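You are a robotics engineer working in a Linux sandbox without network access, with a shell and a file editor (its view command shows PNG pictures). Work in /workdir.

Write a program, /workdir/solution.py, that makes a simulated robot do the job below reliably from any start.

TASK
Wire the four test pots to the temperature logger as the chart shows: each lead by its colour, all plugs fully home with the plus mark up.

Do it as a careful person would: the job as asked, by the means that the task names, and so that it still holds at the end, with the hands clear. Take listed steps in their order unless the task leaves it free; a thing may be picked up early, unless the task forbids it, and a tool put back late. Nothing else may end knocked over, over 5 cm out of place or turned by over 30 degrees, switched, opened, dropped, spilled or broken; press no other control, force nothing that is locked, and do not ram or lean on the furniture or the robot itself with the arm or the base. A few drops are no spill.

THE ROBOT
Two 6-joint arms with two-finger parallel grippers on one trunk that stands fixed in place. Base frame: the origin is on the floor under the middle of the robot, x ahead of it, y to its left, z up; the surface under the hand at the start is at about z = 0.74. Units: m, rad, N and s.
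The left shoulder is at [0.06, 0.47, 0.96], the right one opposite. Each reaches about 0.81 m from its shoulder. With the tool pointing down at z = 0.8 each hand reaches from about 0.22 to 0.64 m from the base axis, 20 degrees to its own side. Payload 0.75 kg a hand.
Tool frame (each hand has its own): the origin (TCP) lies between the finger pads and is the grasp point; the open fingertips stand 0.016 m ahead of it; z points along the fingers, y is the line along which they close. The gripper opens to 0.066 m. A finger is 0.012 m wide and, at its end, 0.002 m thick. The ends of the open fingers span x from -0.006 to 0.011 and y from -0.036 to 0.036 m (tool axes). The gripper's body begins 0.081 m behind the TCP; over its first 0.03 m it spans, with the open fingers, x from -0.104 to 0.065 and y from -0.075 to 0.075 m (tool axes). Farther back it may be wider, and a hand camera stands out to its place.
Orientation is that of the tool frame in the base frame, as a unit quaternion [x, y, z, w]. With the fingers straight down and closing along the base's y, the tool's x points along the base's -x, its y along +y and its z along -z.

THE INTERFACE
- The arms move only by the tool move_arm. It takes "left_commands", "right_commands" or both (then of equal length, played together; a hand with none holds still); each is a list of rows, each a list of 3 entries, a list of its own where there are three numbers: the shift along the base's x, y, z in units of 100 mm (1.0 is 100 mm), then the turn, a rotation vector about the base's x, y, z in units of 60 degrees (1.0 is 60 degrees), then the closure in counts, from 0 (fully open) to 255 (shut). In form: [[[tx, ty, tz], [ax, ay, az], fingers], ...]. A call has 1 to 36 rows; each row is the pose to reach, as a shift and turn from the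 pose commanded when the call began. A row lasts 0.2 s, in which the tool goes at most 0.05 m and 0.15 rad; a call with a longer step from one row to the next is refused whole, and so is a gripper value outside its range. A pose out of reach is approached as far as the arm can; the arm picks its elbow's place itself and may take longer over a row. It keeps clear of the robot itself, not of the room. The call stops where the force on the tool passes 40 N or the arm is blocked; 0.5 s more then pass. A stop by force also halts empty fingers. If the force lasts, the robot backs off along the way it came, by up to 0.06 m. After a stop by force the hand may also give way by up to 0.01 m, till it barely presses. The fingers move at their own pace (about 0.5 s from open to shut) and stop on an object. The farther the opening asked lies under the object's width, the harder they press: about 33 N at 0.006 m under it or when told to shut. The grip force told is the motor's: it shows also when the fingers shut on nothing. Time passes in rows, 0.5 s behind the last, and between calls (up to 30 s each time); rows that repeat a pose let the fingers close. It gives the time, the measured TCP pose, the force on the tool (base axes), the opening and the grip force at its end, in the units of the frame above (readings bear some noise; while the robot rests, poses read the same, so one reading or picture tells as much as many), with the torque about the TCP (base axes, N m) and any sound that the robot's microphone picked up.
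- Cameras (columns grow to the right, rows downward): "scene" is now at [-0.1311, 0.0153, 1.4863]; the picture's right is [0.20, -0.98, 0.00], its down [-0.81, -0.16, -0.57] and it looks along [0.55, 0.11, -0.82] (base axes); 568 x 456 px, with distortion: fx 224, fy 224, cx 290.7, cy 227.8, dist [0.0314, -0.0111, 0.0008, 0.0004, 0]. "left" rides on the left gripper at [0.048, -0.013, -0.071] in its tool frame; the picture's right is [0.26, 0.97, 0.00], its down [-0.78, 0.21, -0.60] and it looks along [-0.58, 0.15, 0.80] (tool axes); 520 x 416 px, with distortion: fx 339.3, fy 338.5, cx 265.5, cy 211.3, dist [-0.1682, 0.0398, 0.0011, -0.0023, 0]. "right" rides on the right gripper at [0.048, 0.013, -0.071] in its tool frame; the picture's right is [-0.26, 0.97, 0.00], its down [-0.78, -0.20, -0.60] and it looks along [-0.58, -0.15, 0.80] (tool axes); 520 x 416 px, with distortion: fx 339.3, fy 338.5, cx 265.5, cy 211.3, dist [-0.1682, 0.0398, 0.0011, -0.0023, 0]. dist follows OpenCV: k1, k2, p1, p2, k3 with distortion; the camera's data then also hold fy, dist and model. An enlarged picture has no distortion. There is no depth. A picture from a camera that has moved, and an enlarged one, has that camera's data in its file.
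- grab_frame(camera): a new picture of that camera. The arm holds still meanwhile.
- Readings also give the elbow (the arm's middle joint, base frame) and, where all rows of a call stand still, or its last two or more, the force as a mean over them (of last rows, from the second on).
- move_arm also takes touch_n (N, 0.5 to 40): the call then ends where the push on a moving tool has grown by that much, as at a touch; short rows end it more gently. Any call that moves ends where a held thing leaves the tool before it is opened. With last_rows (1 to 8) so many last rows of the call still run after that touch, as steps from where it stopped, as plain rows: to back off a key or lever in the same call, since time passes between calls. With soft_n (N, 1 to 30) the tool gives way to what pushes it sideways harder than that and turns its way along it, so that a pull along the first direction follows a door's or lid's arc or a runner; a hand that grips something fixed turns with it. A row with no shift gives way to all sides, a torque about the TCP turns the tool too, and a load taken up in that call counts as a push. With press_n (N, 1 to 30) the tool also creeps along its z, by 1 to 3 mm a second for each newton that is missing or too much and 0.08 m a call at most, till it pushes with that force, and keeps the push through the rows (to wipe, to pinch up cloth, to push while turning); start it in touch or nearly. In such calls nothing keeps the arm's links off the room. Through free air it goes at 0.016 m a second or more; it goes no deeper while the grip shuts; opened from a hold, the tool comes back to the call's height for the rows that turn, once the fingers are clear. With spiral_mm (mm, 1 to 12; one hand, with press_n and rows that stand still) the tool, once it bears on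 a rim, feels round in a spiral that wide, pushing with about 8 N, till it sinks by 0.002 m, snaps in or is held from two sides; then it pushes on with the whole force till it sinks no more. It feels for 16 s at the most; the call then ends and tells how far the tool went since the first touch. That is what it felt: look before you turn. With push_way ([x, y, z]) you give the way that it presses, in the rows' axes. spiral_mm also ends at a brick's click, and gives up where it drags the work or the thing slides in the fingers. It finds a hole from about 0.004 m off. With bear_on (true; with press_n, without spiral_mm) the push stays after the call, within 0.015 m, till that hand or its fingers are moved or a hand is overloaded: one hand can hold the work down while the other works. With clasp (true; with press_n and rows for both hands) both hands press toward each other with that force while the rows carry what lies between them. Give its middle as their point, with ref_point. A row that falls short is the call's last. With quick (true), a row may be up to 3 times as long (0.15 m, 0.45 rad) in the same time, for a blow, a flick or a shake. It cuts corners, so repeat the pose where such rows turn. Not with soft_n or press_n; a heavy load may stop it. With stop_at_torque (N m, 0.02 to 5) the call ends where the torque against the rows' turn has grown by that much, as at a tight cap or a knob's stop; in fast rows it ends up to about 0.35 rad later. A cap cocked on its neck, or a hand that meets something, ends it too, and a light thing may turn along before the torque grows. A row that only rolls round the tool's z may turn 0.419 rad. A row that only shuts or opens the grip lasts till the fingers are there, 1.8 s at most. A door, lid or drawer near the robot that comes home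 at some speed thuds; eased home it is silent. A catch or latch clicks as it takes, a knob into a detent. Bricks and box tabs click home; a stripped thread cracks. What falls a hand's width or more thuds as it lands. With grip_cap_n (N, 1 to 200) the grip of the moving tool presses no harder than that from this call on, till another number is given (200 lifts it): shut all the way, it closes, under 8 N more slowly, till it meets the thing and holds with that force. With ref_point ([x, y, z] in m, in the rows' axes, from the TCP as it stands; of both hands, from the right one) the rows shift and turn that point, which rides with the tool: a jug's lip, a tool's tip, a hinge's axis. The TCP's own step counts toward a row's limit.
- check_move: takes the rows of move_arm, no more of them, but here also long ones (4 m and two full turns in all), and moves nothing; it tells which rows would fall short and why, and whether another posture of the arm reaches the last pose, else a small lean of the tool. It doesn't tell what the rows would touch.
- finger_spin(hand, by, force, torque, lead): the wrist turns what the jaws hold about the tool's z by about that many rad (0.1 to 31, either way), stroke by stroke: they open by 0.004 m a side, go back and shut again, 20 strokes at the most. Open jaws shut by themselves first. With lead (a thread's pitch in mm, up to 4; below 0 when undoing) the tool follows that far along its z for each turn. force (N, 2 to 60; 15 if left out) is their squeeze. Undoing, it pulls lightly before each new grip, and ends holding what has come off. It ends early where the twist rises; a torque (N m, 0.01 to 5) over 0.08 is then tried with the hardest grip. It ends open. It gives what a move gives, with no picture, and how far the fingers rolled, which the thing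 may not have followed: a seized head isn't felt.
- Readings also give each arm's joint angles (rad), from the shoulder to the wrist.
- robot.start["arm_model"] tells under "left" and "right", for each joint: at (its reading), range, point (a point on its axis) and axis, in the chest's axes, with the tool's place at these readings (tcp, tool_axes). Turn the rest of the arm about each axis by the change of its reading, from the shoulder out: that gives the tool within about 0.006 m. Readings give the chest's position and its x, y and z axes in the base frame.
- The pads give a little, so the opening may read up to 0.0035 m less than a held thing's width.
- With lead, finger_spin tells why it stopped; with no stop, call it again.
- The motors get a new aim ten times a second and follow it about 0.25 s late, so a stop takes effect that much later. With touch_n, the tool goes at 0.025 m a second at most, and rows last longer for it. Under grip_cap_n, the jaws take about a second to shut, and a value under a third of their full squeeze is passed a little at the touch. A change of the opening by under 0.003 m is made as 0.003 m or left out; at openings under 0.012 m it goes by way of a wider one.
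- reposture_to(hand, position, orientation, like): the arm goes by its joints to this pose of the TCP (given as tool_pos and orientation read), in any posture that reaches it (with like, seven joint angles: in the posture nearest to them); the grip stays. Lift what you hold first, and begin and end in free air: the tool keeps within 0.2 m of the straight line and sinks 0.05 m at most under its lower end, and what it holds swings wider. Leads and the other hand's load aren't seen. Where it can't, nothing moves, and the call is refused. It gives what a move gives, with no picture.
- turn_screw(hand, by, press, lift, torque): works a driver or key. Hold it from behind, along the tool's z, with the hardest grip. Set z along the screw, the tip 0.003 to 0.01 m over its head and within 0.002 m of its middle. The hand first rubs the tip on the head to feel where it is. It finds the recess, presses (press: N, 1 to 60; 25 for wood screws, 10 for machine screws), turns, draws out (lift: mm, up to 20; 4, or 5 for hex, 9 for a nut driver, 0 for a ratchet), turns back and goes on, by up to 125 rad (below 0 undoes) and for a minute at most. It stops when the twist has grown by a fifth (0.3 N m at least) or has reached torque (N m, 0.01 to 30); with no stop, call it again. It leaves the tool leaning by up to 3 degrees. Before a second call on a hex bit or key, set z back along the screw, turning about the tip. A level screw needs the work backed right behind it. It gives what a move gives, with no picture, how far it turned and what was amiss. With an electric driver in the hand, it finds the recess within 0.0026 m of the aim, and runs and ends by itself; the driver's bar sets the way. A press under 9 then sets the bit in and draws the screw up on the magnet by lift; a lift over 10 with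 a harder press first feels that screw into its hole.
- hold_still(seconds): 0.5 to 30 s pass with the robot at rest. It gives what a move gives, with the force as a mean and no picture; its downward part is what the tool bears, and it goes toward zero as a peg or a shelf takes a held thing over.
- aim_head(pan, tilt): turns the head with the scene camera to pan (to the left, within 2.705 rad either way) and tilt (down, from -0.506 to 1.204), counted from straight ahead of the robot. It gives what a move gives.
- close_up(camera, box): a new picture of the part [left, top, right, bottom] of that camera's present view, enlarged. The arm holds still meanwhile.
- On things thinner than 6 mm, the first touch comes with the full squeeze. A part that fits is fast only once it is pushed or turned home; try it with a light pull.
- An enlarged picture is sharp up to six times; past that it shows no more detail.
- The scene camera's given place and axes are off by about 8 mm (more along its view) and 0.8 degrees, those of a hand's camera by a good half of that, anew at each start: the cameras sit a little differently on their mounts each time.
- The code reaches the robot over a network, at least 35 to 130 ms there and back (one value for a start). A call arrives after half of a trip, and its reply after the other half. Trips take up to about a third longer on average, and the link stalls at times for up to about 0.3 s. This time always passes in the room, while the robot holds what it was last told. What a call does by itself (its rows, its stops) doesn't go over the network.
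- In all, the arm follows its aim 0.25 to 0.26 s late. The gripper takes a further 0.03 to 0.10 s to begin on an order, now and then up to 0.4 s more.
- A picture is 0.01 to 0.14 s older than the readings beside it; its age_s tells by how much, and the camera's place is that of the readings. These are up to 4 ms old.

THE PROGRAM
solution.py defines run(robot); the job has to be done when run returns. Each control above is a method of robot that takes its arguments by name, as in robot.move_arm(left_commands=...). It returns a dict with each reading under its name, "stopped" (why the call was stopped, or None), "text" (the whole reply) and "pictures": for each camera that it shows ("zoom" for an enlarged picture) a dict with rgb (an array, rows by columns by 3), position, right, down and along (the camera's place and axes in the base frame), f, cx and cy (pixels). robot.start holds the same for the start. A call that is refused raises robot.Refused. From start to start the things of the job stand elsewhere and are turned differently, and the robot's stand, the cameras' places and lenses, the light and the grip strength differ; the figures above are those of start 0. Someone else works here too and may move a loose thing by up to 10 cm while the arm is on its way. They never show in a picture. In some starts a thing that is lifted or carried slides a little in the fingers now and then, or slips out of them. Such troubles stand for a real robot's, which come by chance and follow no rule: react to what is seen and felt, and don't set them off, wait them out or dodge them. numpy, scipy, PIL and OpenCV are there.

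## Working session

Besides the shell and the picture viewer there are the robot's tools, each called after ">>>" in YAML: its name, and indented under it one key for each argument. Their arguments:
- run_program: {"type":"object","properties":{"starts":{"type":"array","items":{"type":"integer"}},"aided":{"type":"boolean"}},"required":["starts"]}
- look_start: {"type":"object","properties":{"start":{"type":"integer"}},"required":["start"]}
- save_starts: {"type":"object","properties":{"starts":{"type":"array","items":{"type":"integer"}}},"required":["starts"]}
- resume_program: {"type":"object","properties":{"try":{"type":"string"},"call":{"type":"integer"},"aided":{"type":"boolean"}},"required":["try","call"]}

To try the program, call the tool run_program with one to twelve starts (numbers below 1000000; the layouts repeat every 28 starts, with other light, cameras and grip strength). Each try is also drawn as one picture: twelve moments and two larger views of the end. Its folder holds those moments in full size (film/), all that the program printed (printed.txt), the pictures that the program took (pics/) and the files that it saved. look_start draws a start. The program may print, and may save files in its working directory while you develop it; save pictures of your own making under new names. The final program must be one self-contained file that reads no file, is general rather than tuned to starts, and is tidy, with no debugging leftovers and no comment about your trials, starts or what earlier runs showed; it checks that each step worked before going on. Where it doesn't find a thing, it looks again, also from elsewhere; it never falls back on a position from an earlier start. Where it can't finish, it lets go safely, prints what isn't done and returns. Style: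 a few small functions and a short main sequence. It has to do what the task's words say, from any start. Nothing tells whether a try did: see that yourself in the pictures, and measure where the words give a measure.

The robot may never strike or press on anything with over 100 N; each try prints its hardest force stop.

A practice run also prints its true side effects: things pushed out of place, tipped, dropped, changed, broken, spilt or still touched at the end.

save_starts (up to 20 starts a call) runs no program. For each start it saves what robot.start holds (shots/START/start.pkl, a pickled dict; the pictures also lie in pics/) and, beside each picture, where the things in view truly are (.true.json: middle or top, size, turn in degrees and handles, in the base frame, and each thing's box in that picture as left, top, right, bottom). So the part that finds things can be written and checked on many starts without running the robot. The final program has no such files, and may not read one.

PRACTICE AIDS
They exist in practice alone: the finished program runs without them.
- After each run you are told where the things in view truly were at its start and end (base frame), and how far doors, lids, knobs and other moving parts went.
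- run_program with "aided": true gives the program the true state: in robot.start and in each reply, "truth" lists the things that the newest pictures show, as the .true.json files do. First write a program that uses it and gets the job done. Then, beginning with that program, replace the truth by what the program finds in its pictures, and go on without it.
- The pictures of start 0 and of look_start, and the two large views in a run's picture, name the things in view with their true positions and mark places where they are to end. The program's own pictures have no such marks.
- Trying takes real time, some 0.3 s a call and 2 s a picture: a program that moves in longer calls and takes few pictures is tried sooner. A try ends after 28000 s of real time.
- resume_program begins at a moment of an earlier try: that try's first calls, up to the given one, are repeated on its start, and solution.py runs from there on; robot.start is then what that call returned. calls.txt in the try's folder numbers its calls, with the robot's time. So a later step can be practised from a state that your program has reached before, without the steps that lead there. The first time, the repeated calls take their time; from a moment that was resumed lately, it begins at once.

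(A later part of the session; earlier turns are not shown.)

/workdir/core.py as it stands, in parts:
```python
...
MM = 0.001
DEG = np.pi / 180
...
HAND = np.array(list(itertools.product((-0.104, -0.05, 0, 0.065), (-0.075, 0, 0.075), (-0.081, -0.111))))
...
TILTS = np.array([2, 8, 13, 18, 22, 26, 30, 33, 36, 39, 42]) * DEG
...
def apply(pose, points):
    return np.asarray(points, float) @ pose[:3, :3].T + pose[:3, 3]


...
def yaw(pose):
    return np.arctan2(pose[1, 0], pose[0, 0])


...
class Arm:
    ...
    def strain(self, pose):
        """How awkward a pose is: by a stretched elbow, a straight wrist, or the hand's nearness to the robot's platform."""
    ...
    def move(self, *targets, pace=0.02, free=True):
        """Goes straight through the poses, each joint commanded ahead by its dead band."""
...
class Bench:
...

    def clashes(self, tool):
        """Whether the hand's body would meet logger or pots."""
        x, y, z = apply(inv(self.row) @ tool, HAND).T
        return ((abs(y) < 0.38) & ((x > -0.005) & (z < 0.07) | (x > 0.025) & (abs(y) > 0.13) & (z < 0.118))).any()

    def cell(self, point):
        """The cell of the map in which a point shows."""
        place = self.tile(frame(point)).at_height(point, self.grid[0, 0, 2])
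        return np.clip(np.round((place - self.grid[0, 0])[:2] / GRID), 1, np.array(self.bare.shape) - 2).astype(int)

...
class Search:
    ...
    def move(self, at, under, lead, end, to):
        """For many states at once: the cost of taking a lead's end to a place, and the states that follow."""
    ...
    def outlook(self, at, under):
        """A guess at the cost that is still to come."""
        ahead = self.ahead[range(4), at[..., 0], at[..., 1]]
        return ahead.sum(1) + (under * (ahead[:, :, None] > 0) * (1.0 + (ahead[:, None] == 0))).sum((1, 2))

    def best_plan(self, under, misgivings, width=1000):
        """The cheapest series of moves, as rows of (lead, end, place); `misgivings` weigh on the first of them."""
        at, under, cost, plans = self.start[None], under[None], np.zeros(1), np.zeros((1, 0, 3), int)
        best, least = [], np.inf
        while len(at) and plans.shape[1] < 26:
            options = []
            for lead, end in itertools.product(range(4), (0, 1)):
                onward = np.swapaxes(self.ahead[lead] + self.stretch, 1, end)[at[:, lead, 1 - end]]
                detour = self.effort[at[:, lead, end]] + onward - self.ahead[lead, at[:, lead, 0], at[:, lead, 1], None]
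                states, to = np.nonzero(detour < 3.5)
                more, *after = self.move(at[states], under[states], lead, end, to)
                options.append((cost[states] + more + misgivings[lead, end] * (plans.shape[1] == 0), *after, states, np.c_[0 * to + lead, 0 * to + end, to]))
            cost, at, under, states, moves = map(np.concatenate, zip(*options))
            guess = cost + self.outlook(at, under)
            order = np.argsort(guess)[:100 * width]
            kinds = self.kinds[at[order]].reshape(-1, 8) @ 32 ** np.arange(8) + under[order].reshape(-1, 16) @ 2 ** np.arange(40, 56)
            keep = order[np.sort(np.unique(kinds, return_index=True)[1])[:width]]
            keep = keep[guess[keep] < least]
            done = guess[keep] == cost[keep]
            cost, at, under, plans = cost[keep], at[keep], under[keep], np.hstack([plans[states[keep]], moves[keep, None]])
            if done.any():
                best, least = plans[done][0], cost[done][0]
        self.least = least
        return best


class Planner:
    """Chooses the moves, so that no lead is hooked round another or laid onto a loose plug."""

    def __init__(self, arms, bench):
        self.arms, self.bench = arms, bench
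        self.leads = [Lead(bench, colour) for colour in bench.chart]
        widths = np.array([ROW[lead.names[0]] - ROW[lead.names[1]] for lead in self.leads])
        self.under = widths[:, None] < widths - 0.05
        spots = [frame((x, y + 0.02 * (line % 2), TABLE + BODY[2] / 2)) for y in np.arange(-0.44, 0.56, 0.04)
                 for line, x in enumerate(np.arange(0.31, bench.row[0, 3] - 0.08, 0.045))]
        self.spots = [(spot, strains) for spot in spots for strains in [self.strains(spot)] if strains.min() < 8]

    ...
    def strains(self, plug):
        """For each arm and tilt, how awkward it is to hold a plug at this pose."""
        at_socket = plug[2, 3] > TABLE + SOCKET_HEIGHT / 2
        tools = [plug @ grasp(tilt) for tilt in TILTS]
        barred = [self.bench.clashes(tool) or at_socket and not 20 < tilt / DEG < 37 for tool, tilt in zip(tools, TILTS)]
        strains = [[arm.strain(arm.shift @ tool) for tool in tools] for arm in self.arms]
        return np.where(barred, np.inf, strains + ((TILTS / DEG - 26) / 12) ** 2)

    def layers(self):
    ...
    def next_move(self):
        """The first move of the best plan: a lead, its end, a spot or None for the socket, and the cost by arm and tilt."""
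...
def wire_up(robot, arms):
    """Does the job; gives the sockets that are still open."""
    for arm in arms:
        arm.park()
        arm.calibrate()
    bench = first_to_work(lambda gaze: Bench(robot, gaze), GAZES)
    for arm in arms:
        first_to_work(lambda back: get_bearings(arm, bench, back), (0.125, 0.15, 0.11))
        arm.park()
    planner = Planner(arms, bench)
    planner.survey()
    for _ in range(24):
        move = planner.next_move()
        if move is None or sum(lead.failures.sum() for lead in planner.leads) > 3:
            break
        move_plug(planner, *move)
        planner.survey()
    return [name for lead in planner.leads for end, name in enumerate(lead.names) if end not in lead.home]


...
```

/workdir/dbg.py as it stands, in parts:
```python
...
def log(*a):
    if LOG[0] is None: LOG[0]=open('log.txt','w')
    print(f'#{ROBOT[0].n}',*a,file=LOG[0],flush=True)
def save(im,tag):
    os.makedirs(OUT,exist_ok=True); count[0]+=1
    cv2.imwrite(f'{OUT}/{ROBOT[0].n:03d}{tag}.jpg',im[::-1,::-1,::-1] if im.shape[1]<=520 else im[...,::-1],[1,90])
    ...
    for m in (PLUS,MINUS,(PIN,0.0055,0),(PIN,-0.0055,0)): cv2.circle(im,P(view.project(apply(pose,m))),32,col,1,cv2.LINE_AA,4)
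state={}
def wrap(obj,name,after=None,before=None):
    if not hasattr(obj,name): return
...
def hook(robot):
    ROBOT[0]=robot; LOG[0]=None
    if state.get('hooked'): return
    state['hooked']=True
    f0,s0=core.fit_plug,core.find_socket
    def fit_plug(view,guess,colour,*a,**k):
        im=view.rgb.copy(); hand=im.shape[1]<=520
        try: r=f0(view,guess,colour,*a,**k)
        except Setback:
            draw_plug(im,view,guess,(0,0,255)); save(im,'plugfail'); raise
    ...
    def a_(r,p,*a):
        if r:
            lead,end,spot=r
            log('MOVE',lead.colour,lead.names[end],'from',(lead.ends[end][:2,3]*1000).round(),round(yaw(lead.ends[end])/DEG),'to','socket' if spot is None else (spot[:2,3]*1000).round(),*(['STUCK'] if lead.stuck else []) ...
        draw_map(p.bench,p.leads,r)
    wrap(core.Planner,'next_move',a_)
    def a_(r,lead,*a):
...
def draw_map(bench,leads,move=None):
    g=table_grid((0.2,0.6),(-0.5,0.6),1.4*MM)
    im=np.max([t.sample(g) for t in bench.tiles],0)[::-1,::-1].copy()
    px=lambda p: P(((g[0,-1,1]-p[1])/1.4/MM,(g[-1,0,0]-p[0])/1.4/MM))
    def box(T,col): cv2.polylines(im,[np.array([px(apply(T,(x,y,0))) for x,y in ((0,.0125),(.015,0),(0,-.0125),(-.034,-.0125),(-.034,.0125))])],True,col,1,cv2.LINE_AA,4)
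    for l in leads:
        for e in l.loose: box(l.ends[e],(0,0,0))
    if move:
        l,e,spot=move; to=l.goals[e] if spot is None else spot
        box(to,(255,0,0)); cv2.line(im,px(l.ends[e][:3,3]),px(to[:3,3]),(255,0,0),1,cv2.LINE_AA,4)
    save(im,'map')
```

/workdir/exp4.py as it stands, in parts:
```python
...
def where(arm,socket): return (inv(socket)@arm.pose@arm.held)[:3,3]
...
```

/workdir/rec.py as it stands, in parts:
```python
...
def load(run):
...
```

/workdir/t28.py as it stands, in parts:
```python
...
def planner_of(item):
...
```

```bash
cd /workdir; cat > t29.py <<'EOF'
from t28 import *
S=pickle.load(open('set.pkl','rb'))
for k in (7,24):
    p=planner_of(S[k]); p.next_move(); s=p.search
    for l in p.leads: print(l.colour,[(e[:2,3].round(3).tolist(),round(yaw(e)/DEG),p.strains(e).min(1).round(1).tolist()) for e in l.ends],l.loose,[p.strains(e).min(1).round(1).tolist() for e in l.goals])
    print(len(p.spots),len(s.shapes.touch),s.ahead[range(4),s.start[:,0],s.start[:,1]], s.effort[8:16].min(1))
EOF
OMP_NUM_THREADS=1 python3 t29.py; OMP_NUM_THREADS=1 python3 t28.py 83
```

```text
yellow [([0.429, 0.099], 30, [0.0, 1.5]), ([0.475, 0.049], 40, [6.7, 0.3])] [0, 1] [[0.0, inf], [3.0, 4.4]]
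green [([0.419, -0.245], 30, [inf, 0.7]), ([0.459, -0.303], 30, [inf, 0.5])] [0, 1] [[0.0, inf], [0.0, inf]]
orange [([0.489, 0.361], 30, [0.1, inf]), ([0.523, 0.299], 30, [inf, inf])] [0, 1] [[inf, 0.4], [inf, 0.0]]
purple [([0.517, -0.072], 0, [inf, 0.1]), ([0.511, -0.14], 0, [inf, 0.0])] [0, 1] [[0.1, inf], [inf, 0.0]]
100 3245 [2.80029252 5.23366169 0.         3.26721839] [1.00810521 1.08910944 1.15474568 1.12616062 1.07448131        inf
 1.06434833 1.01535922]
yellow [([0.365, 0.325], 10, [0.0, inf]), ([0.377, 0.255], 10, [0.0, inf])] [0, 1] [[1.0, inf], [0.0, inf]]
green [([0.351, -0.121], 10, [inf, 0.0]), ([0.361, -0.189], 10, [inf, 0.0])] [0, 1] [[0.0, inf], [0.0, inf]]
orange [([0.413, 0.531], -40, [0.0, inf]), ([0.371, 0.473], -40, [0.0, inf])] [0, 1] [[0.0, 4.2], [inf, 0.0]]
purple [([0.375, 0.159], 10, [0.0, inf]), ([0.391, 0.091], 10, [0.0, 3.1])] [0, 1] [[0.0, inf], [inf, 0.0]]
50 945 [2.29773407 4.98080302 5.87470387 2.68350716] [1.01399942 1.01122907 1.00970906 1.00538704 1.0475362  1.0235645
 1.01374552 1.01850303]
start35#20 [y<p,p<y] pL n15 c23.3 oR>31,16(2.5) pL>40,4 oL>31,24 yR>* yL>* pL>* gL>31,4 pR>* gR>36,-2 gL>* gR>* oR>36,-2 oL>36,6 oR>* oL>* 2+2s
```

```bash
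cd /workdir; python3 - <<'EOF'
s=open('core.py').read()
a=s.index("    def clashes(self, tool):"); b=s.index("    def cell(self, point):")
s=s[:a]+'''    def clash(self, tool):
        """How far the box around the hand's body would reach into the room of logger or pots."""
        x, y, z = apply(inv(self.row) @ tool, HAND).T
        fronts = np.min([0.38 - abs(y), x + 0.005, 0.07 - z], 0)
        pots = np.min([0.38 - abs(y), abs(y) - 0.13, x - 0.02, 0.118 - z], 0)
        return max(fronts.max(), pots.max(), 0)

'''+s[b:]
s=s.replace('''        barred = [self.bench.clashes(tool) or at_socket and not 20 < tilt / DEG < 37 for tool, tilt in zip(tools, TILTS)]
        strains = [[arm.strain(arm.shift @ tool) for tool in tools] for arm in self.arms]
        return np.where(barred, np.inf, strains + ((TILTS / DEG - 26) / 12) ** 2)
''','''        strains = [[arm.strain(arm.shift @ tool) + self.bench.clash(tool) / MM for tool in tools] for arm in self.arms]
        return np.where(at_socket & (abs(TILTS / DEG - 29) > 8), np.inf, strains + ((TILTS / DEG - 26) / 12) ** 2)
''')
s=s.replace("np.arange(0.31, bench.row[0, 3] - 0.08, 0.045)","np.arange(bench.row[0, 3] - 0.08, 0.28, -0.045)")
a=s.index("    def best_plan(self"); b=s.index("class Planner:")
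s=s[:a]+'''    def best_plan(self, under, misgivings, width=1500):
        """The cheapest series of moves, as rows of (lead, end, place); `misgivings` weigh on the first of them."""
        at, under, cost, plans = self.start[None], under[None], np.zeros(1), np.zeros((1, 0, 3), int)
        best, least, visited = [], np.inf, np.zeros(0, int)
        while len(at) and plans.shape[1] < 26:
            options = []
            for lead, end in itertools.product(range(4), (0, 1)):
                onward = np.swapaxes(self.ahead[lead] + self.stretch, 1, end)[at[:, lead, 1 - end]]
                detour = self.effort[at[:, lead, end]] + onward - self.ahead[lead, at[:, lead, 0], at[:, lead, 1], None]
                states, to = np.nonzero(detour < 3.5)
                more, *after = self.move(at[states], under[states], lead, end, to)
                options.append((cost[states] + more + misgivings[lead, end] * (plans.shape[1] == 0), *after, states, np.c_[0 * to + lead, 0 * to + end, to]))
            cost, at, under, states, moves = map(np.concatenate, zip(*options))
            guess = cost + self.outlook(at, under)
            order = np.argsort(guess)
            kinds = self.kinds[at[order]].reshape(-1, 8) @ 32 ** np.arange(8) + under[order].reshape(-1, 16) @ 2 ** np.arange(40, 56)
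            kinds, firsts = np.unique(kinds, return_index=True)
            fresh = np.flatnonzero(~np.isin(kinds, visited) | (guess == cost)[order[firsts]])
            fresh = fresh[np.argsort(firsts[fresh])[:width]]
            visited, keep = np.r_[visited, kinds[fresh]], order[firsts[fresh]]
            keep = keep[guess[keep] < least]
            done = guess[keep] == cost[keep]
            cost, at, under, plans = cost[keep], at[keep], under[keep], np.hstack([plans[states[keep]], moves[keep, None]])
            if done.any():
                best, least = plans[done][0], cost[done][0]
        self.least = least
        return best


'''+s[b:]
open('core.py','w').write(s)
EOF
(OMP_NUM_THREADS=1 python3 t28.py $(seq 0 13) > o1.txt 2>&1 & OMP_NUM_THREADS=1 python3 t28.py $(seq 14 27) > o2.txt 2>&1; wait); cat o1.txt o2.txt
```

```text
L0 [y<o] n12 c18.7 pL>* pR>* oR>31,10 oL>45,16 oR>* oL>* gL>31,6 gR>31,-2 yL>* yR>* gL>* gR>* 2+3s
L1 [] n13 c20.2 yR>* yL>* pL>31,6 pL>* pR>* gL>36,4 gR>31,-2 gL>* gR>* oR>31,-2 oL>36,4 oR>* oL>* 2+3s
L2 [g<p,p<g] gL n14 c20.6 gL>36,-12(2.6) yR>* pL>36,-4 pR>* yL>* pL>* gL>36,-0 gR>31,-6 gL>* gR>* oR>31,-2 oL>36,4 oR>* oL>* 2+4s
L3 [y<o,o<y] oR n16 c22.6 yL>45,24 pL>* gL>31,-18 pR>* oR>36,20(3.0) yR>* yL>* oL>31,26 oR>31,-2 oL>36,4 oR>* oL>* gL>36,4 gR>31,-2 gL>* gR>* 2+4s
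L4 [y<p,p<y] yR n14 c21.2 yR>36,-4 pL>* gL>31,-18 pR>* yR>* yL>* oR>36,-0 oL>31,6 oR>* oL>* gL>36,4 gR>31,-2 gL>* gR>* 2+4s
L5 [p<y] n14 c19.2 yR>* oL>31,26 oR>31,18 yL>* gL>40,-2 gR>31,-6 gL>* gR>* pR>* pL>* oR>31,-2 oL>36,4 oR>* oL>* 2+4s
L6 [o<y] n14 c19.8 pL>40,-2 pL>* pR>* yR>* oR>36,-4 oL>31,2 yL>* oR>* oL>* gR>36,-32 gL>36,4 gR>31,-2 gL>* gR>* 2+3s
L7 [y<p,p<y] pL n15 c24.1 oR>31,18(3.3) oL>31,26 yR>* pL>40,-2 yL>* pL>* gL>31,2 gR>31,-6 gL>* pR>* gR>* oR>31,-2 oL>36,4 oR>* oL>* 2+4s
L8 [y<p] n14 c19.5 gL>31,-22 gR>31,-30 pR>* pL>* yR>* oR>31,-2 yL>* oL>36,4 oR>* oL>* gL>36,4 gR>31,-2 gL>* gR>* 2+4s
L9 [y<o,o<y] yL n14 c22.7 pL>* oR>45,28 yL>* gL>40,-30 pR>* oR>36,4 oL>31,10 oR>* gL>36,-0 gR>45,-4 yR>* gL>* gR>* oL>* 2+4s
L10 [y<p,p<y] pL n16 c23.2 pL>36,4(3.2) oR>31,22 yL>* yR>* pL>* gL>36,-16 pR>* gL>36,4 gR>31,-2 gL>* gR>* oL>36,32 oR>31,-2 oL>36,4 oR>* oL>* 2+4s
L11 [o<y,p<y] n15 c21.0 oR>31,22 oL>31,38 yL>* pL>40,-2 yR>* pL>* gL>31,6 gR>40,-2 gL>* gR>* pR>* oR>36,-0 oL>31,6 oR>* oL>* 2+4s
L12 [y<o,o<y] oR n14 c21.2 oR>31,14(3.0) yR>* yL>* pL>* gL>31,-18 pR>* oR>31,-2 oL>36,4 oR>* oL>* gL>36,4 gR>31,-2 gL>* gR>* 2+3s
L13 [y<o,g<p,o<y,p<g] gL oR n17 c25.3 gL>36,-12 pL>40,-2 pL>* oR>36,28 pR>* yL>* gL>36,4 yR>* gR>31,-2 gL>31,22 gR>* oL>31,34 oR>31,-2 oL>36,4 oR>* oL>* gL>* 2+4s
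L14 [p<y] n15 c19.3 yL>* gL>31,-18 pR>* pL>* yR>* oR>36,20 oL>31,26 oR>31,-2 oL>36,4 oR>* oL>* gL>31,2 gR>31,-6 gL>* gR>* 2+4s
L15 [p<y] n14 c20.1 oL>31,34 oR>31,22 yL>* yR>* pL>* gL>40,-2 gR>36,-8 gL>* gR>* pR>* oR>31,-2 oL>36,4 oR>* oL>* 2+4s
L16 [] n16 c21.5 pL>40,-2 pL>* pR>* yR>* oR>31,26 yL>* gL>31,-6 gR>36,-12 oL>36,32 gL>* gR>36,4 gR>* oR>31,-6 oL>36,-0 oR>* oL>* 2+3s
L17 [y<p,p<y] yR n15 c22.6 gL>31,2 pR>36,8 yR>36,16 pR>* gR>36,-4 pL>* yR>* oR>31,30 yL>* gL>* gR>* oL>36,36 oR>31,-2 oL>* oR>* 2+4s
L18 [y<o,y<p,o<y] yL n13 c20.5 pR>* pL>* yL>31,26(2.6) oR>31,2 oL>36,8 oR>* yL>* oL>* yR>* gL>31,2 gR>31,-6 gL>* gR>* 2+4s
L19 [p<y] n16 c21.7 yR>36,12 pR>* pL>* oR>31,30 yR>* gL>31,-18 yL>* oR>31,2 oL>36,8 oR>* gR>36,-24 oL>* gL>36,4 gR>31,-2 gL>* gR>* 2+4s
L20 [p<g] n14 c19.6 yR>* gL>31,2 pL>36,-4 oR>31,26 yL>* pL>* pR>* gR>31,-6 gL>* gR>* oR>36,-0 oL>31,6 oR>* oL>* 2+4s
L21 [] n14 c19.7 yR>* oR>31,26 yL>* pL>* gL>31,6 gR>31,-2 gL>* pR>* oL>36,32 gR>* oR>31,-2 oL>36,4 oR>* oL>* 2+4s
L22 [] n13 c20.5 yR>* yL>* pL>* gL>31,6 gR>40,-2 gL>* gR>* oL>36,40 pR>* oR>31,2 oL>31,10 oR>* oL>* 2+4s
L23 [y<p] n15 c20.6 gL>31,-14 pR>* pL>* yR>* oR>31,26 yL>* gL>36,4 gR>31,-2 gL>* oL>36,32 gR>* oR>31,-2 oL>36,4 oR>* oL>* 2+4s
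L24 [y<p] n16 c25.6 pR>34,-6 pL>38,-0 yR>* yL>* pL>* gL>34,6 gR>38,-0 gL>* gR>* pR>* oR>29,40 oL>34,46 oR>29,8(2.7) oL>38,24 oR>*(2.6) oL>* 2+3s
L25 [y<p,p<y] yR n14 c22.4 pR>31,-10 yR>36,-4 pL>* pR>* yR>* oR>31,-2 oL>40,6 oR>* oL>* yL>* gL>36,-0 gR>31,-6 gL>* gR>* 2+4s
L26 [g<p,p<g] pR n15 c22.9 yR>* oR>31,22 pR>*(2.7) yL>* gL>31,2 gR>40,-2 gL>* gR>* pL>40,-2 pL>* oL>36,32 oR>31,-2 oL>36,4 oR>* oL>* 2+4s
L27 [y<o,p<y] n14 c24.6 yR>36,-4(2.9) pL>* pR>31,2 yR>* yL>* pR>* gL>36,-0(2.8) gR>31,-6 gL>* gR>* oR>31,2 oL>31,10 oR>* oL>* 2+4s
```

```bash
cd /workdir; python3 - <<'EOF'
s=open('dbg.py').read()
s=s.replace("""            lead,end,spot=r
""","""            lead,end,spot=r[:3]
            log('PLAN',f'[{unders(p,p.under)}]',f'n{len(p.plan)} c{p.search.least:.1f}',plan_text(p))
""").replace("l,e,spot=move;","l,e,spot=move[:3];").replace("*(['STUCK'] if lead.stuck else []))","*(['STUCK'] if lead.stuck else []),*(['hemmed'] if r[4] else []))")
s=s.replace("        draw_map(p.bench,p.leads,r)\n","        draw_map(p.bench,p.leads,r); surveys.append((ROBOT[0].n,p.bench.row,[dict(t.__dict__) for t in p.bench.tiles])); pickle.dump(surveys,open('surveys.pkl','wb'))\n")
s=s.replace("state={}\n","""state={}; surveys=[]
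import pickle
def unders(p,u): return ','.join(f'{p.leads[a].colour[0]}<{p.leads[b].colour[0]}' for a,b in np.argwhere(u))
def plan_text(p):
    s=p.search; at,u=s.start[None],p.under[None]; o=[]
    for l,e,to in p.plan:
        c,at,u=s.move(at,u,l,e,np.array([to])); q=p.poses[to]
        o.append(f"{p.leads[l].colour[0]}{'LR'[e]}>"+('*' if to<8 else f'{q[0,3]*100:.0f},{q[1,3]*100:.0f}')+(f'({c[0]:.1f})' if c[0]>2.5 else ''))
    return ' '.join(o)
""").replace("ROBOT[0]=robot; LOG[0]=None","ROBOT[0]=robot; LOG[0]=None; surveys.clear()")
s=s.replace("    save(im,'map')","    cv2.putText(im,str(ROBOT[0].n),(4,16),0,0.55,(255,0,0),1); save(im,'map')")
open('dbg.py','w').write(s)
s=open('core.py').read()
s=s.replace("for _ in range(24):\n        move = planner","for _ in range(28):\n        move = planner").replace("for lead in planner.leads) > 3:","for lead in planner.leads) > 4:")
open('core.py','w').write(s)
EOF
cat > maps.sh <<'EOF'
#!/bin/bash
# maps.sh run [first] [count] [cols] [scale]
python3 - "$@" <<'PY'
import sys,glob,cv2,numpy as np
a=sys.argv; f=sorted(glob.glob(f'/workdir/runs/{a[1]}/ov/*map.jpg')); i=int(a[2]) if len(a)>2 else 0; n=int(a[3]) if len(a)>3 else 18; c=int(a[4]) if len(a)>4 else 3; s=float(a[5]) if len(a)>5 else 0.65
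ims=[cv2.resize(cv2.imread(x),None,fx=s,fy=s,interpolation=cv2.INTER_AREA) for x in f[i:i+n]]; ims+=[0*ims[0]]*(-len(ims)%c)
cv2.imwrite('/workdir/v/a.png',np.vstack([np.hstack(ims[k:k+c]) for k in range(0,len(ims),c)])); print(len(f))
PY
EOF
chmod +x maps.sh; cat solution.py
```

```text
import sys; sys.path.insert(0,'/workdir')
import core, dbg
from rec import Rec
def run(robot):
    robot=Rec(robot); dbg.hook(robot); core.run(robot)
```

>>> run_program:
  starts: [58,59,62,65,68,69]

```text
start 58: the program ran to its end; ended at 1252 s after 931 calls; force stops 0; side effects: none; picture: runs/026_start58/film.png
truly, at the start (base frame, m): yellow lead middle [0.321, 0.152, 0.742]; yellow plug middle [0.424, 0.196, 0.746], turned -85.0 degrees; yellow plug middle [0.43, 0.126, 0.746], turned -85.0 degrees; green lead middle [0.301, -0.284, 0.743]; green plug middle [0.413, -0.288, 0.746], turned -110.0 degrees; green plug middle [0.389, -0.353, 0.746], turned -110.0 degrees; orange lead middle [0.254, 0.356, 0.742]; orange plug middle [0.365, 0.351, 0.746], turned -111.0 degrees; orange plug middle [0.34, 0.285, 0.746], turned -111.0 degrees; purple lead middle [0.343, -0.147, 0.743]; purple plug middle [0.432, -0.079, 0.746], turned -72.0 degrees; purple plug middle [0.454, -0.146, 0.746], turned -72.0 degrees
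truly, at the end (base frame, m): yellow lead middle [0.42, 0.172, 0.754]; yellow plug middle [0.512, 0.34, 0.78], turned -90.0 degrees; yellow plug middle [0.512, 0.005, 0.78], turned -91.0 degrees; green lead middle [0.258, -0.229, 0.742]; green plug middle [0.344, -0.119, 0.746], turned -64.0 degrees; green plug middle [0.388, -0.352, 0.746], turned -127.0 degrees; orange lead middle [0.225, 0.308, 0.739]; orange plug middle [0.365, 0.349, 0.746], turned -95.0 degrees; orange plug middle [0.3, 0.233, 0.746], turned -99.0 degrees; purple lead middle [0.352, -0.198, 0.749]; purple plug middle [0.383, -0.023, 0.746], turned -51.0 degrees; purple plug middle [0.512, -0.28, 0.78], turned -90.0 degrees
not done: no plug is home in pot 1, pot 2, CH 1, CH 4, pot 3, CH 2, pot 4

start 59: the program ran to its end; ended at 713 s after 506 calls; force stops 0; side effects: none; picture: runs/026_start59/film.png
truly, at the start (base frame, m): yellow lead middle [0.382, 0.254, 0.743]; yellow plug middle [0.492, 0.28, 0.746], turned -95.0 degrees; yellow plug middle [0.481, 0.211, 0.746], turned -91.0 degrees; green lead middle [0.278, -0.241, 0.742]; green plug middle [0.383, -0.201, 0.746], turned -88.0 degrees; green plug middle [0.385, -0.271, 0.746], turned -88.0 degrees; orange lead middle [0.35, 0.36, 0.743]; orange plug middle [0.427, 0.435, 0.746], turned -66.0 degrees; orange plug middle [0.466, 0.373, 0.747], turned -67.0 degrees; purple lead middle [0.32, -0.047, 0.742]; purple plug middle [0.43, -0.068, 0.746], turned -119.0 degrees; purple plug middle [0.396, -0.129, 0.746], turned -119.0 degrees
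truly, at the end (base frame, m): yellow lead middle [0.417, 0.178, 0.758]; yellow plug middle [0.512, 0.34, 0.78], turned -90.0 degrees; yellow plug middle [0.512, 0.006, 0.78], turned -92.0 degrees; green lead middle [0.409, 0.162, 0.755]; green plug middle [0.512, 0.226, 0.78], turned -90.0 degrees; green plug middle [0.512, 0.106, 0.78], turned -91.0 degrees; orange lead middle [0.405, -0.107, 0.756]; orange plug middle [0.512, -0.045, 0.78], turned -90.0 degrees; orange plug middle [0.512, -0.165, 0.78], turned -90.0 degrees; purple lead middle [0.42, -0.111, 0.754]; purple plug middle [0.512, 0.055, 0.78], turned -90.0 degrees; purple plug middle [0.512, -0.28, 0.78], turned -90.0 degrees
trying again: the yellow plug is not where it was
all eight plugs are home

start 62: the program ran to its end; ended at 585 s after 435 calls; force stops 0; side effects: none; picture: runs/026_start62/film.png
truly, at the start (base frame, m): yellow lead middle [0.31, 0.157, 0.744]; yellow plug middle [0.422, 0.167, 0.746], turned -103.0 degrees; yellow plug middle [0.406, 0.099, 0.746], turned -104.0 degrees; green lead middle [0.304, -0.376, 0.742]; green plug middle [0.391, -0.306, 0.746], turned -70.0 degrees; green plug middle [0.415, -0.372, 0.746], turned -70.0 degrees; orange lead middle [0.342, 0.303, 0.742]; orange plug middle [0.454, 0.292, 0.746], turned -114.0 degrees; orange plug middle [0.425, 0.228, 0.746], turned -114.0 degrees; purple lead middle [0.32, -0.18, 0.742]; purple plug middle [0.414, -0.121, 0.746], turned -76.0 degrees; purple plug middle [0.431, -0.189, 0.746], turned -76.0 degrees
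truly, at the end (base frame, m): yellow lead middle [0.419, 0.172, 0.754]; yellow plug middle [0.512, 0.34, 0.78], turned -91.0 degrees; yellow plug middle [0.512, 0.006, 0.78], turned -92.0 degrees; green lead middle [0.405, 0.167, 0.755]; green plug middle [0.512, 0.225, 0.78], turned -91.0 degrees; green plug middle [0.512, 0.105, 0.78], turned -90.0 degrees; orange lead middle [0.405, -0.105, 0.756]; orange plug middle [0.512, -0.045, 0.78], turned -90.0 degrees; orange plug middle [0.512, -0.165, 0.78], turned -90.0 degrees; purple lead middle [0.421, -0.11, 0.754]; purple plug middle [0.512, 0.055, 0.78], turned -90.0 degrees; purple plug middle [0.512, -0.28, 0.78], turned -90.0 degrees
all eight plugs are home

start 65: the program ran to its end; ended at 1138 s after 818 calls; force stops 4, the hardest at 40 N; side effects: none; picture: runs/026_start65/film.png
truly, at the start (base frame, m): yellow lead middle [0.283, 0.196, 0.743]; yellow plug middle [0.392, 0.221, 0.747], turned -95.0 degrees; yellow plug middle [0.385, 0.151, 0.746], turned -95.0 degrees; green lead middle [0.371, -0.392, 0.742]; green plug middle [0.438, -0.303, 0.746], turned -55.0 degrees; green plug middle [0.478, -0.36, 0.746], turned -55.0 degrees; orange lead middle [0.319, 0.346, 0.743]; orange plug middle [0.411, 0.409, 0.746], turned -74.0 degrees; orange plug middle [0.431, 0.342, 0.746], turned -74.0 degrees; purple lead middle [0.269, -0.051, 0.742]; purple plug middle [0.38, -0.04, 0.746], turned -102.0 degrees; purple plug middle [0.365, -0.108, 0.746], turned -102.0 degrees
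truly, at the end (base frame, m): yellow lead middle [0.341, 0.292, 0.748]; yellow plug middle [0.512, 0.34, 0.78], turned -90.0 degrees; yellow plug middle [0.373, 0.143, 0.747], turned -128.0 degrees; green lead middle [0.216, -0.062, 0.736]; green plug middle [0.347, -0.021, 0.746], turned -74.0 degrees; green plug middle [0.299, -0.082, 0.746], turned -90.0 degrees; orange lead middle [0.407, -0.084, 0.754]; orange plug middle [0.512, -0.045, 0.78], turned -91.0 degrees; orange plug middle [0.512, -0.165, 0.78], turned -90.0 degrees; purple lead middle [0.419, -0.115, 0.758]; purple plug middle [0.512, 0.055, 0.78], turned -91.0 degrees; purple plug middle [0.512, -0.28, 0.78], turned -90.0 degrees
trying again: the yellow plug did not go into CH 3
not done: no plug is home in CH 3, pot 2, CH 1

start 68: the program ran to its end; ended at 615 s after 453 calls; force stops 0; side effects: none; picture: runs/026_start68/film.png
truly, at the start (base frame, m): yellow lead middle [0.258, 0.158, 0.744]; yellow plug middle [0.363, 0.192, 0.746], turned -88.0 degrees; yellow plug middle [0.364, 0.122, 0.746], turned -89.0 degrees; green lead middle [0.263, -0.296, 0.742]; green plug middle [0.344, -0.22, 0.746], turned -65.0 degrees; green plug middle [0.373, -0.284, 0.746], turned -65.0 degrees; orange lead middle [0.23, 0.335, 0.739]; orange plug middle [0.335, 0.364, 0.746], turned -92.0 degrees; orange plug middle [0.337, 0.288, 0.746], turned -94.0 degrees; purple lead middle [0.344, -0.052, 0.742]; purple plug middle [0.455, -0.061, 0.746], turned -113.0 degrees; purple plug middle [0.428, -0.126, 0.746], turned -113.0 degrees
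truly, at the end (base frame, m): yellow lead middle [0.42, 0.173, 0.754]; yellow plug middle [0.512, 0.34, 0.78], turned -90.0 degrees; yellow plug middle [0.512, 0.006, 0.78], turned -91.0 degrees; green lead middle [0.405, 0.167, 0.756]; green plug middle [0.512, 0.226, 0.78], turned -91.0 degrees; green plug middle [0.512, 0.105, 0.78], turned -90.0 degrees; orange lead middle [0.405, -0.105, 0.756]; orange plug middle [0.512, -0.045, 0.78], turned -91.0 degrees; orange plug middle [0.512, -0.165, 0.78], turned -90.0 degrees; purple lead middle [0.42, -0.109, 0.754]; purple plug middle [0.512, 0.055, 0.78], turned -90.0 degrees; purple plug middle [0.512, -0.28, 0.78], turned -90.0 degrees
all eight plugs are home

start 69: the program ran to its end; ended at 30 s after 20 calls; force stops 0; side effects: none; picture: runs/026_start69/film.png
truly, at the start (base frame, m): yellow lead middle [0.322, 0.278, 0.744]; yellow plug middle [0.434, 0.254, 0.746], turned -115.0 degrees; yellow plug middle [0.395, 0.197, 0.746], turned -123.0 degrees; green lead middle [0.264, -0.228, 0.742]; green plug middle [0.372, -0.253, 0.746], turned -121.0 degrees; green plug middle [0.336, -0.312, 0.746], turned -121.0 degrees; orange lead middle [0.344, 0.451, 0.743]; orange plug middle [0.456, 0.465, 0.746], turned -102.0 degrees; orange plug middle [0.436, 0.394, 0.746], turned -98.0 degrees; purple lead middle [0.31, -0.123, 0.742]; purple plug middle [0.422, -0.117, 0.746], turned -105.0 degrees; purple plug middle [0.404, -0.184, 0.746], turned -105.0 degrees
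truly, at the end (base frame, m): yellow lead middle [0.322, 0.278, 0.744]; yellow plug middle [0.434, 0.254, 0.746], turned -115.0 degrees; yellow plug middle [0.395, 0.197, 0.746], turned -123.0 degrees; green lead middle [0.264, -0.228, 0.742]; green plug middle [0.372, -0.253, 0.746], turned -121.0 degrees; green plug middle [0.336, -0.312, 0.746], turned -121.0 degrees; orange lead middle [0.344, 0.451, 0.743]; orange plug middle [0.456, 0.465, 0.746], turned -102.0 degrees; orange plug middle [0.436, 0.394, 0.746], turned -98.0 degrees; purple lead middle [0.31, -0.123, 0.742]; purple plug middle [0.422, -0.117, 0.746], turned -105.0 degrees; purple plug middle [0.404, -0.184, 0.746], turned -105.0 degrees
not done: no plug is home in pot 1, CH 3, pot 2, CH 1, CH 4, pot 3, CH 2, pot 4
```

```bash
cd /workdir; for r in 026_start58 026_start69 026_start65; do echo == $r; grep -E "PLAN|MOVE|FAILED|MISSING" runs/$r/log.txt | cut -c1-130 | head -34; done; ./maps.sh 026_start58 0 12
```

```text
== 026_start58
#20 PLAN [g<p,p<g] n15 c22.1 yR>* gL>34,-12(2.8) pL>34,-4 pR>* oR>30,26 yL>* pL>* gL>34,-0 gR>30,-6 gL>* gR>* oR>30,-2 oL>34,4 oR>
#20 MOVE yellow CH 3 from [435. 131.] 10 to socket
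#60 PLAN [g<p,p<g] n14 c21.8 gL>34,-12(2.8) yL>* pL>39,-2 pR>* pL>* gL>34,-0 gR>30,-6 gL>30,22 gR>* oR>30,-2(2.8) oL>34,4 oR>* oL>
#60 MOVE green pot 2 from [ 422. -286.] -20 to [ 344. -120.]
#79 PLAN [g<p] n13 c18.8 oR>30,22 yL>* pL>39,-2 pR>* pL>* gL>34,-0 gR>30,-6 gL>* gR>* oR>34,4 oL>30,10 oR>* oL>*
#79 MOVE orange pot 3 from [346. 274.] -20 to [299. 220.]
#98 PLAN [g<p] n12 c16.3 yL>* pL>39,-2 pR>* pL>* gL>34,-0 gR>30,-6 gL>* gR>* oR>30,-2 oL>34,4 oR>* oL>*
#98 MOVE yellow pot 1 from [429. 201.] 30 to socket
#154 MISSING yellow
#159 MISSING yellow
#164 MISSING yellow
#164 PLAN [g<p] n11 c15.3 pL>39,-2 pR>* pL>* gL>34,-0 gR>30,-6 gL>* gR>* oR>30,-2 oL>34,4 oR>* oL>*
#164 MOVE purple CH 2 from [440. -70.] 20 to [389. -20.]
#185 MISSING yellow
#190 MISSING yellow
#195 MISSING yellow
#195 PLAN [g<p] n10 c14.8 pR>* pL>* gL>34,-0 gR>30,-6 gL>* gR>* oR>30,-2 oL>34,4 oR>* oL>*
#195 MOVE purple pot 4 from [ 461. -142.] 0 to socket
#239 MISSING yellow
#239 MISSING purple
#244 MISSING yellow
#244 MISSING purple
#249 MISSING yellow
#249 PLAN [g<p] n11 c15.4 pL>39,-2 pR>* pL>* gL>34,-0 gR>30,-6 gL>* gR>* oR>30,-2 oL>34,4 oR>* oL>*
#249 MOVE purple CH 2 from [388.  -8.] 70 to [389. -20.] STUCK
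#270 MISSING yellow
#270 MISSING purple
#275 MISSING yellow
#275 MISSING purple
#280 MISSING yellow
#280 PLAN [g<p] n11 c15.4 pL>39,-2 pR>* pL>* gL>34,-0 gR>30,-6 gL>* gR>* oR>30,-2 oL>34,4 oR>* oL>*
#280 MOVE purple CH 2 from [365.  -7.] 60 to [389. -20.] STUCK
#301 MISSING yellow
#301 MISSING purple
== 026_start69
== 026_start65
#20 PLAN [y<o,o<y] n15 c23.3 oR>45,32 yL>* oR>41,6 gL>32,-22 pR>* oL>32,10 oR>* pL>* oL>* yR>* gR>36,-28 gL>36,4 gR>32,-2 gL>* gR>
#20 MOVE orange pot 3 from [450. 368.] 20 to [452. 320.]
#39 PLAN [y<o,o<y] n14 c21.8 yL>* oR>41,6 gL>32,-22 pR>* oL>32,10 oR>* pL>* gR>36,-28 oL>* gL>36,4 yR>* gR>32,-2 gL>* gR>*
#39 MOVE yellow pot 1 from [409. 236.] 0 to socket
#79 PLAN [y<o] n13 c19.6 oR>41,6 gL>32,-22 pR>* oL>32,10 oR>* yR>* pL>* gR>36,-28 oL>* gL>36,4 gR>32,-2 gL>* gR>*
#79 MOVE orange pot 3 from [447. 320.] 0 to [407.  60.]
#98 PLAN [y<o] n12 c19.0 pR>* oL>36,8 oR>32,2 gR>36,-32 pL>* oR>* oL>* gL>36,4(2.7) gR>32,-2 yR>* gL>* gR>*
#98 MOVE purple pot 4 from [387. -95.] -10 to socket
#137 PLAN [y<o,g<p] n12 c20.5 oL>32,10 oR>36,4 pL>45,-0(2.6) pL>* gR>32,-30 oR>* oL>* gL>36,4(2.9) gR>32,-2 yR>* gL>* gR>*
#137 MOVE orange CH 4 from [383. 441.] 80 to [317. 100.]
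#156 PLAN [g<p] n10 c18.2 oR>* pL>36,4(2.7) gR>32,-30 yR>* oL>* pL>* gL>36,4(2.9) gR>32,-2 gL>* gR>*
#156 MOVE orange pot 3 from [405.  52.] 0 to socket
#196 PLAN [g<p,p<o] n9 c16.0 pL>41,2(2.7) pL>* oL>* gR>32,-30 gL>36,4(2.9) yR>* gR>32,-2 gL>* gR>*
#196 MOVE purple CH 2 from [392. -16.] 70 to [407.  20.]
#215 PLAN [g<p,p<o] n8 c13.6 pL>*(2.7) oL>* gR>36,-32 gL>36,4(2.6) gR>32,-2 yR>* gL>* gR>*
#215 MOVE purple CH 2 from [403.  31.] 40 to socket
#256 PLAN [o<p,p<o] n7 c12.7 oL>*(2.6) gL>32,-2(3.2) gR>45,-8 yR>* gL>* gR>36,4 gR>*
#256 MOVE orange CH 4 from [312. 105.] 90 to socket
#296 PLAN [o<p,p<o] n5 c10.3 gL>36,-0(3.7) gR>32,-6 yR>* gL>* gR>*
#296 MOVE green pot 2 from [ 459. -277.] 30 to [362.  -0.] hemmed
#315 PLAN [o<p,p<o] n4 c8.0 gR>32,-6 yR>* gL>*(3.0) gR>*
#315 MOVE green CH 1 from [ 441. -301.] -60 to [317. -60.]
#334 PLAN [o<p,p<o] n3 c6.1 yR>* gL>*(2.6) gR>*
#334 MOVE yellow CH 3 from [403. 159.] -40 to socket
#371 send FAILED the left arm stopped in row 2 (left hand): the force on the tool passed its limit at 40 N (the readings are from 
#371 push FAILED the left arm stopped in row 2 (left hand): the force on the tool passed its limit at 40 N (the readings are from 
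#401 send FAILED the left arm stopped in row 2 (left hand): the force on the tool passed its limit at 40 N (the readings are from 
#401 push FAILED the left arm stopped in row 2 (left hand): the force on the tool passed its limit at 40 N (the readings are from 
#432 send FAILED the left arm stopped in row 2 (left hand): the force on the tool passed its limit at 40 N (the readings are from 
#432 push FAILED the left arm stopped in row 2 (left hand): the force on the tool passed its limit at 40 N (the readings are from 
#498 send FAILED the left arm stopped in row 2 (left hand): the force on the tool passed its limit at 40 N (the readings are from 
#498 push FAILED the left arm stopped in row 2 (left hand): the force on the tool passed its limit at 40 N (the readings are from 
#505 plug_in FAILED the yellow plug did not go into CH 3
#514 PLAN [o<g,o<p] n4 c10.1 gR>32,-6 yR>* gL>*(5.4) gR>*
28
```

View /workdir/v/a.png

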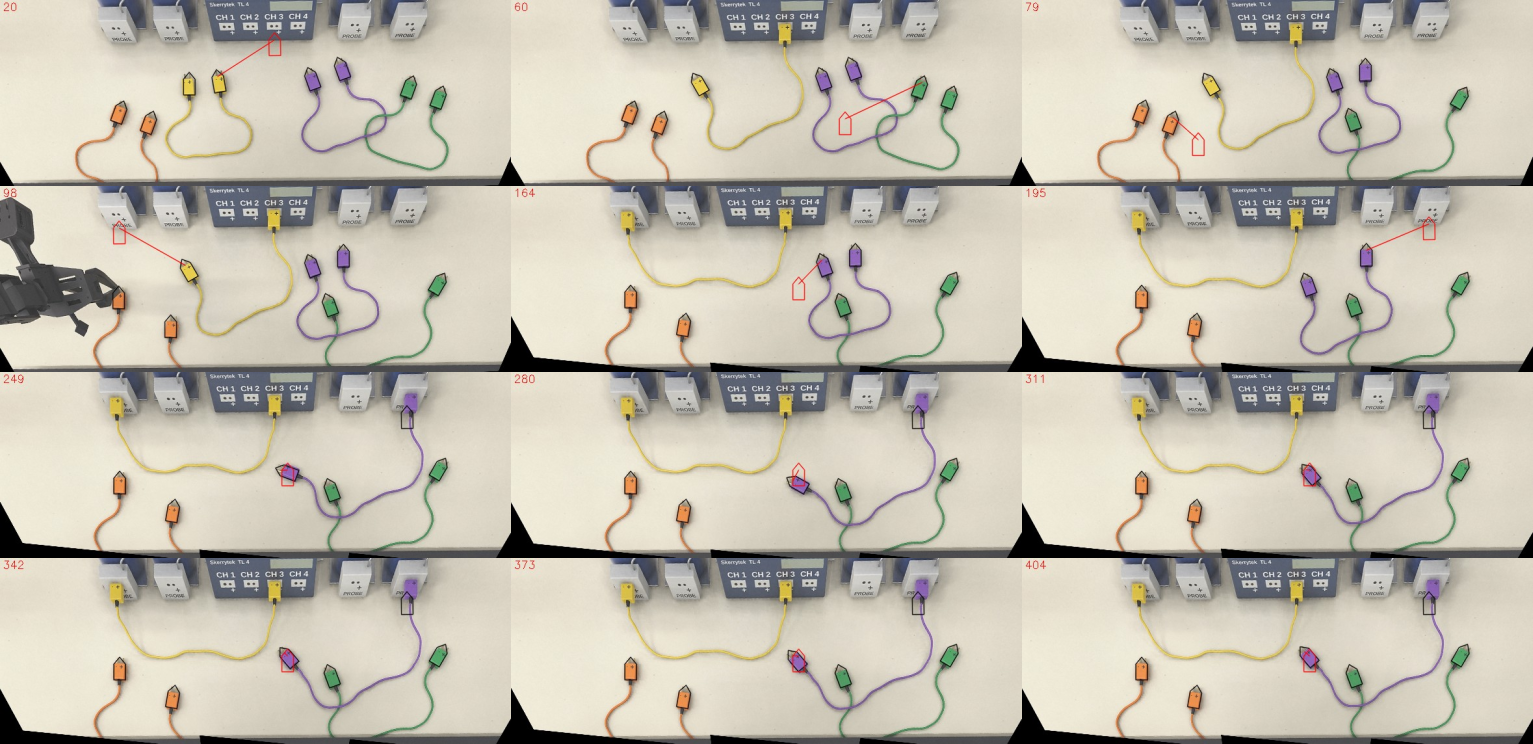

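```bash
cd /workdir; cat runs/026_start69/log.txt | cut -c1-200; ls runs/026_start69/ov; grep -E "PLAN|MOVE|FAILED|MISSING" runs/026_start65/log.txt | cut -c1-130 | sed -n 35,44p;  ./maps.sh 026_start65 0 18
```

```text
#11 chart {'yellow': ('pot 1', 'CH 3'), 'green': ('pot 2', 'CH 1'), 'orange': ('pot 3', 'CH 4'), 'purple': ('pot 4', 'CH 2')}
#13    sock 20 [ 9.8 28.1 -3.5] [ 2.1  0.6 -0.1]
#13 bearings left [ 5.8 18.   0.6] err [ 0.9 -0.3  0.3 -2.1 -0.6  3.7] mount [-1.1  3.2  4.6]
#16    sock 19 [-1.  29.2  4.2] [ 1.2 -1.2  0.8]
#16 bearings right [ 2.9 18.7 -4.1] err [-0.9  0.2 -0.3  2.4  0.5 -2.6] mount [5.4 0.9 0.2]
007sock.jpg
013sock.jpg
016sock.jpg
020map.jpg
#514 MOVE green CH 1 from [319. -66.] 0 to [317. -60.]
#533 PLAN [o<g,o<p] n4 c10.1 gR>32,-6 yR>* gL>*(5.4) gR>*
#533 MOVE green CH 1 from [317. -68.] 0 to [317. -60.]
#552 PLAN [o<g,o<p] n4 c10.1 gR>32,-6 yR>* gL>*(5.4) gR>*
#552 MOVE green CH 1 from [319. -66.] 0 to [317. -60.]
#571 PLAN [o<g,o<p] n4 c10.1 gR>32,-6 yR>* gL>*(5.4) gR>*
#571 MOVE green CH 1 from [319. -66.] 0 to [317. -60.]
#590 PLAN [o<g,o<p] n4 c10.1 gR>32,-6 yR>* gL>*(5.4) gR>*
#590 MOVE green CH 1 from [319. -68.] 0 to [317. -60.]
#609 PLAN [o<g,o<p] n4 c10.1 gR>32,-6 yR>* gL>*(5.4) gR>*
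28
```

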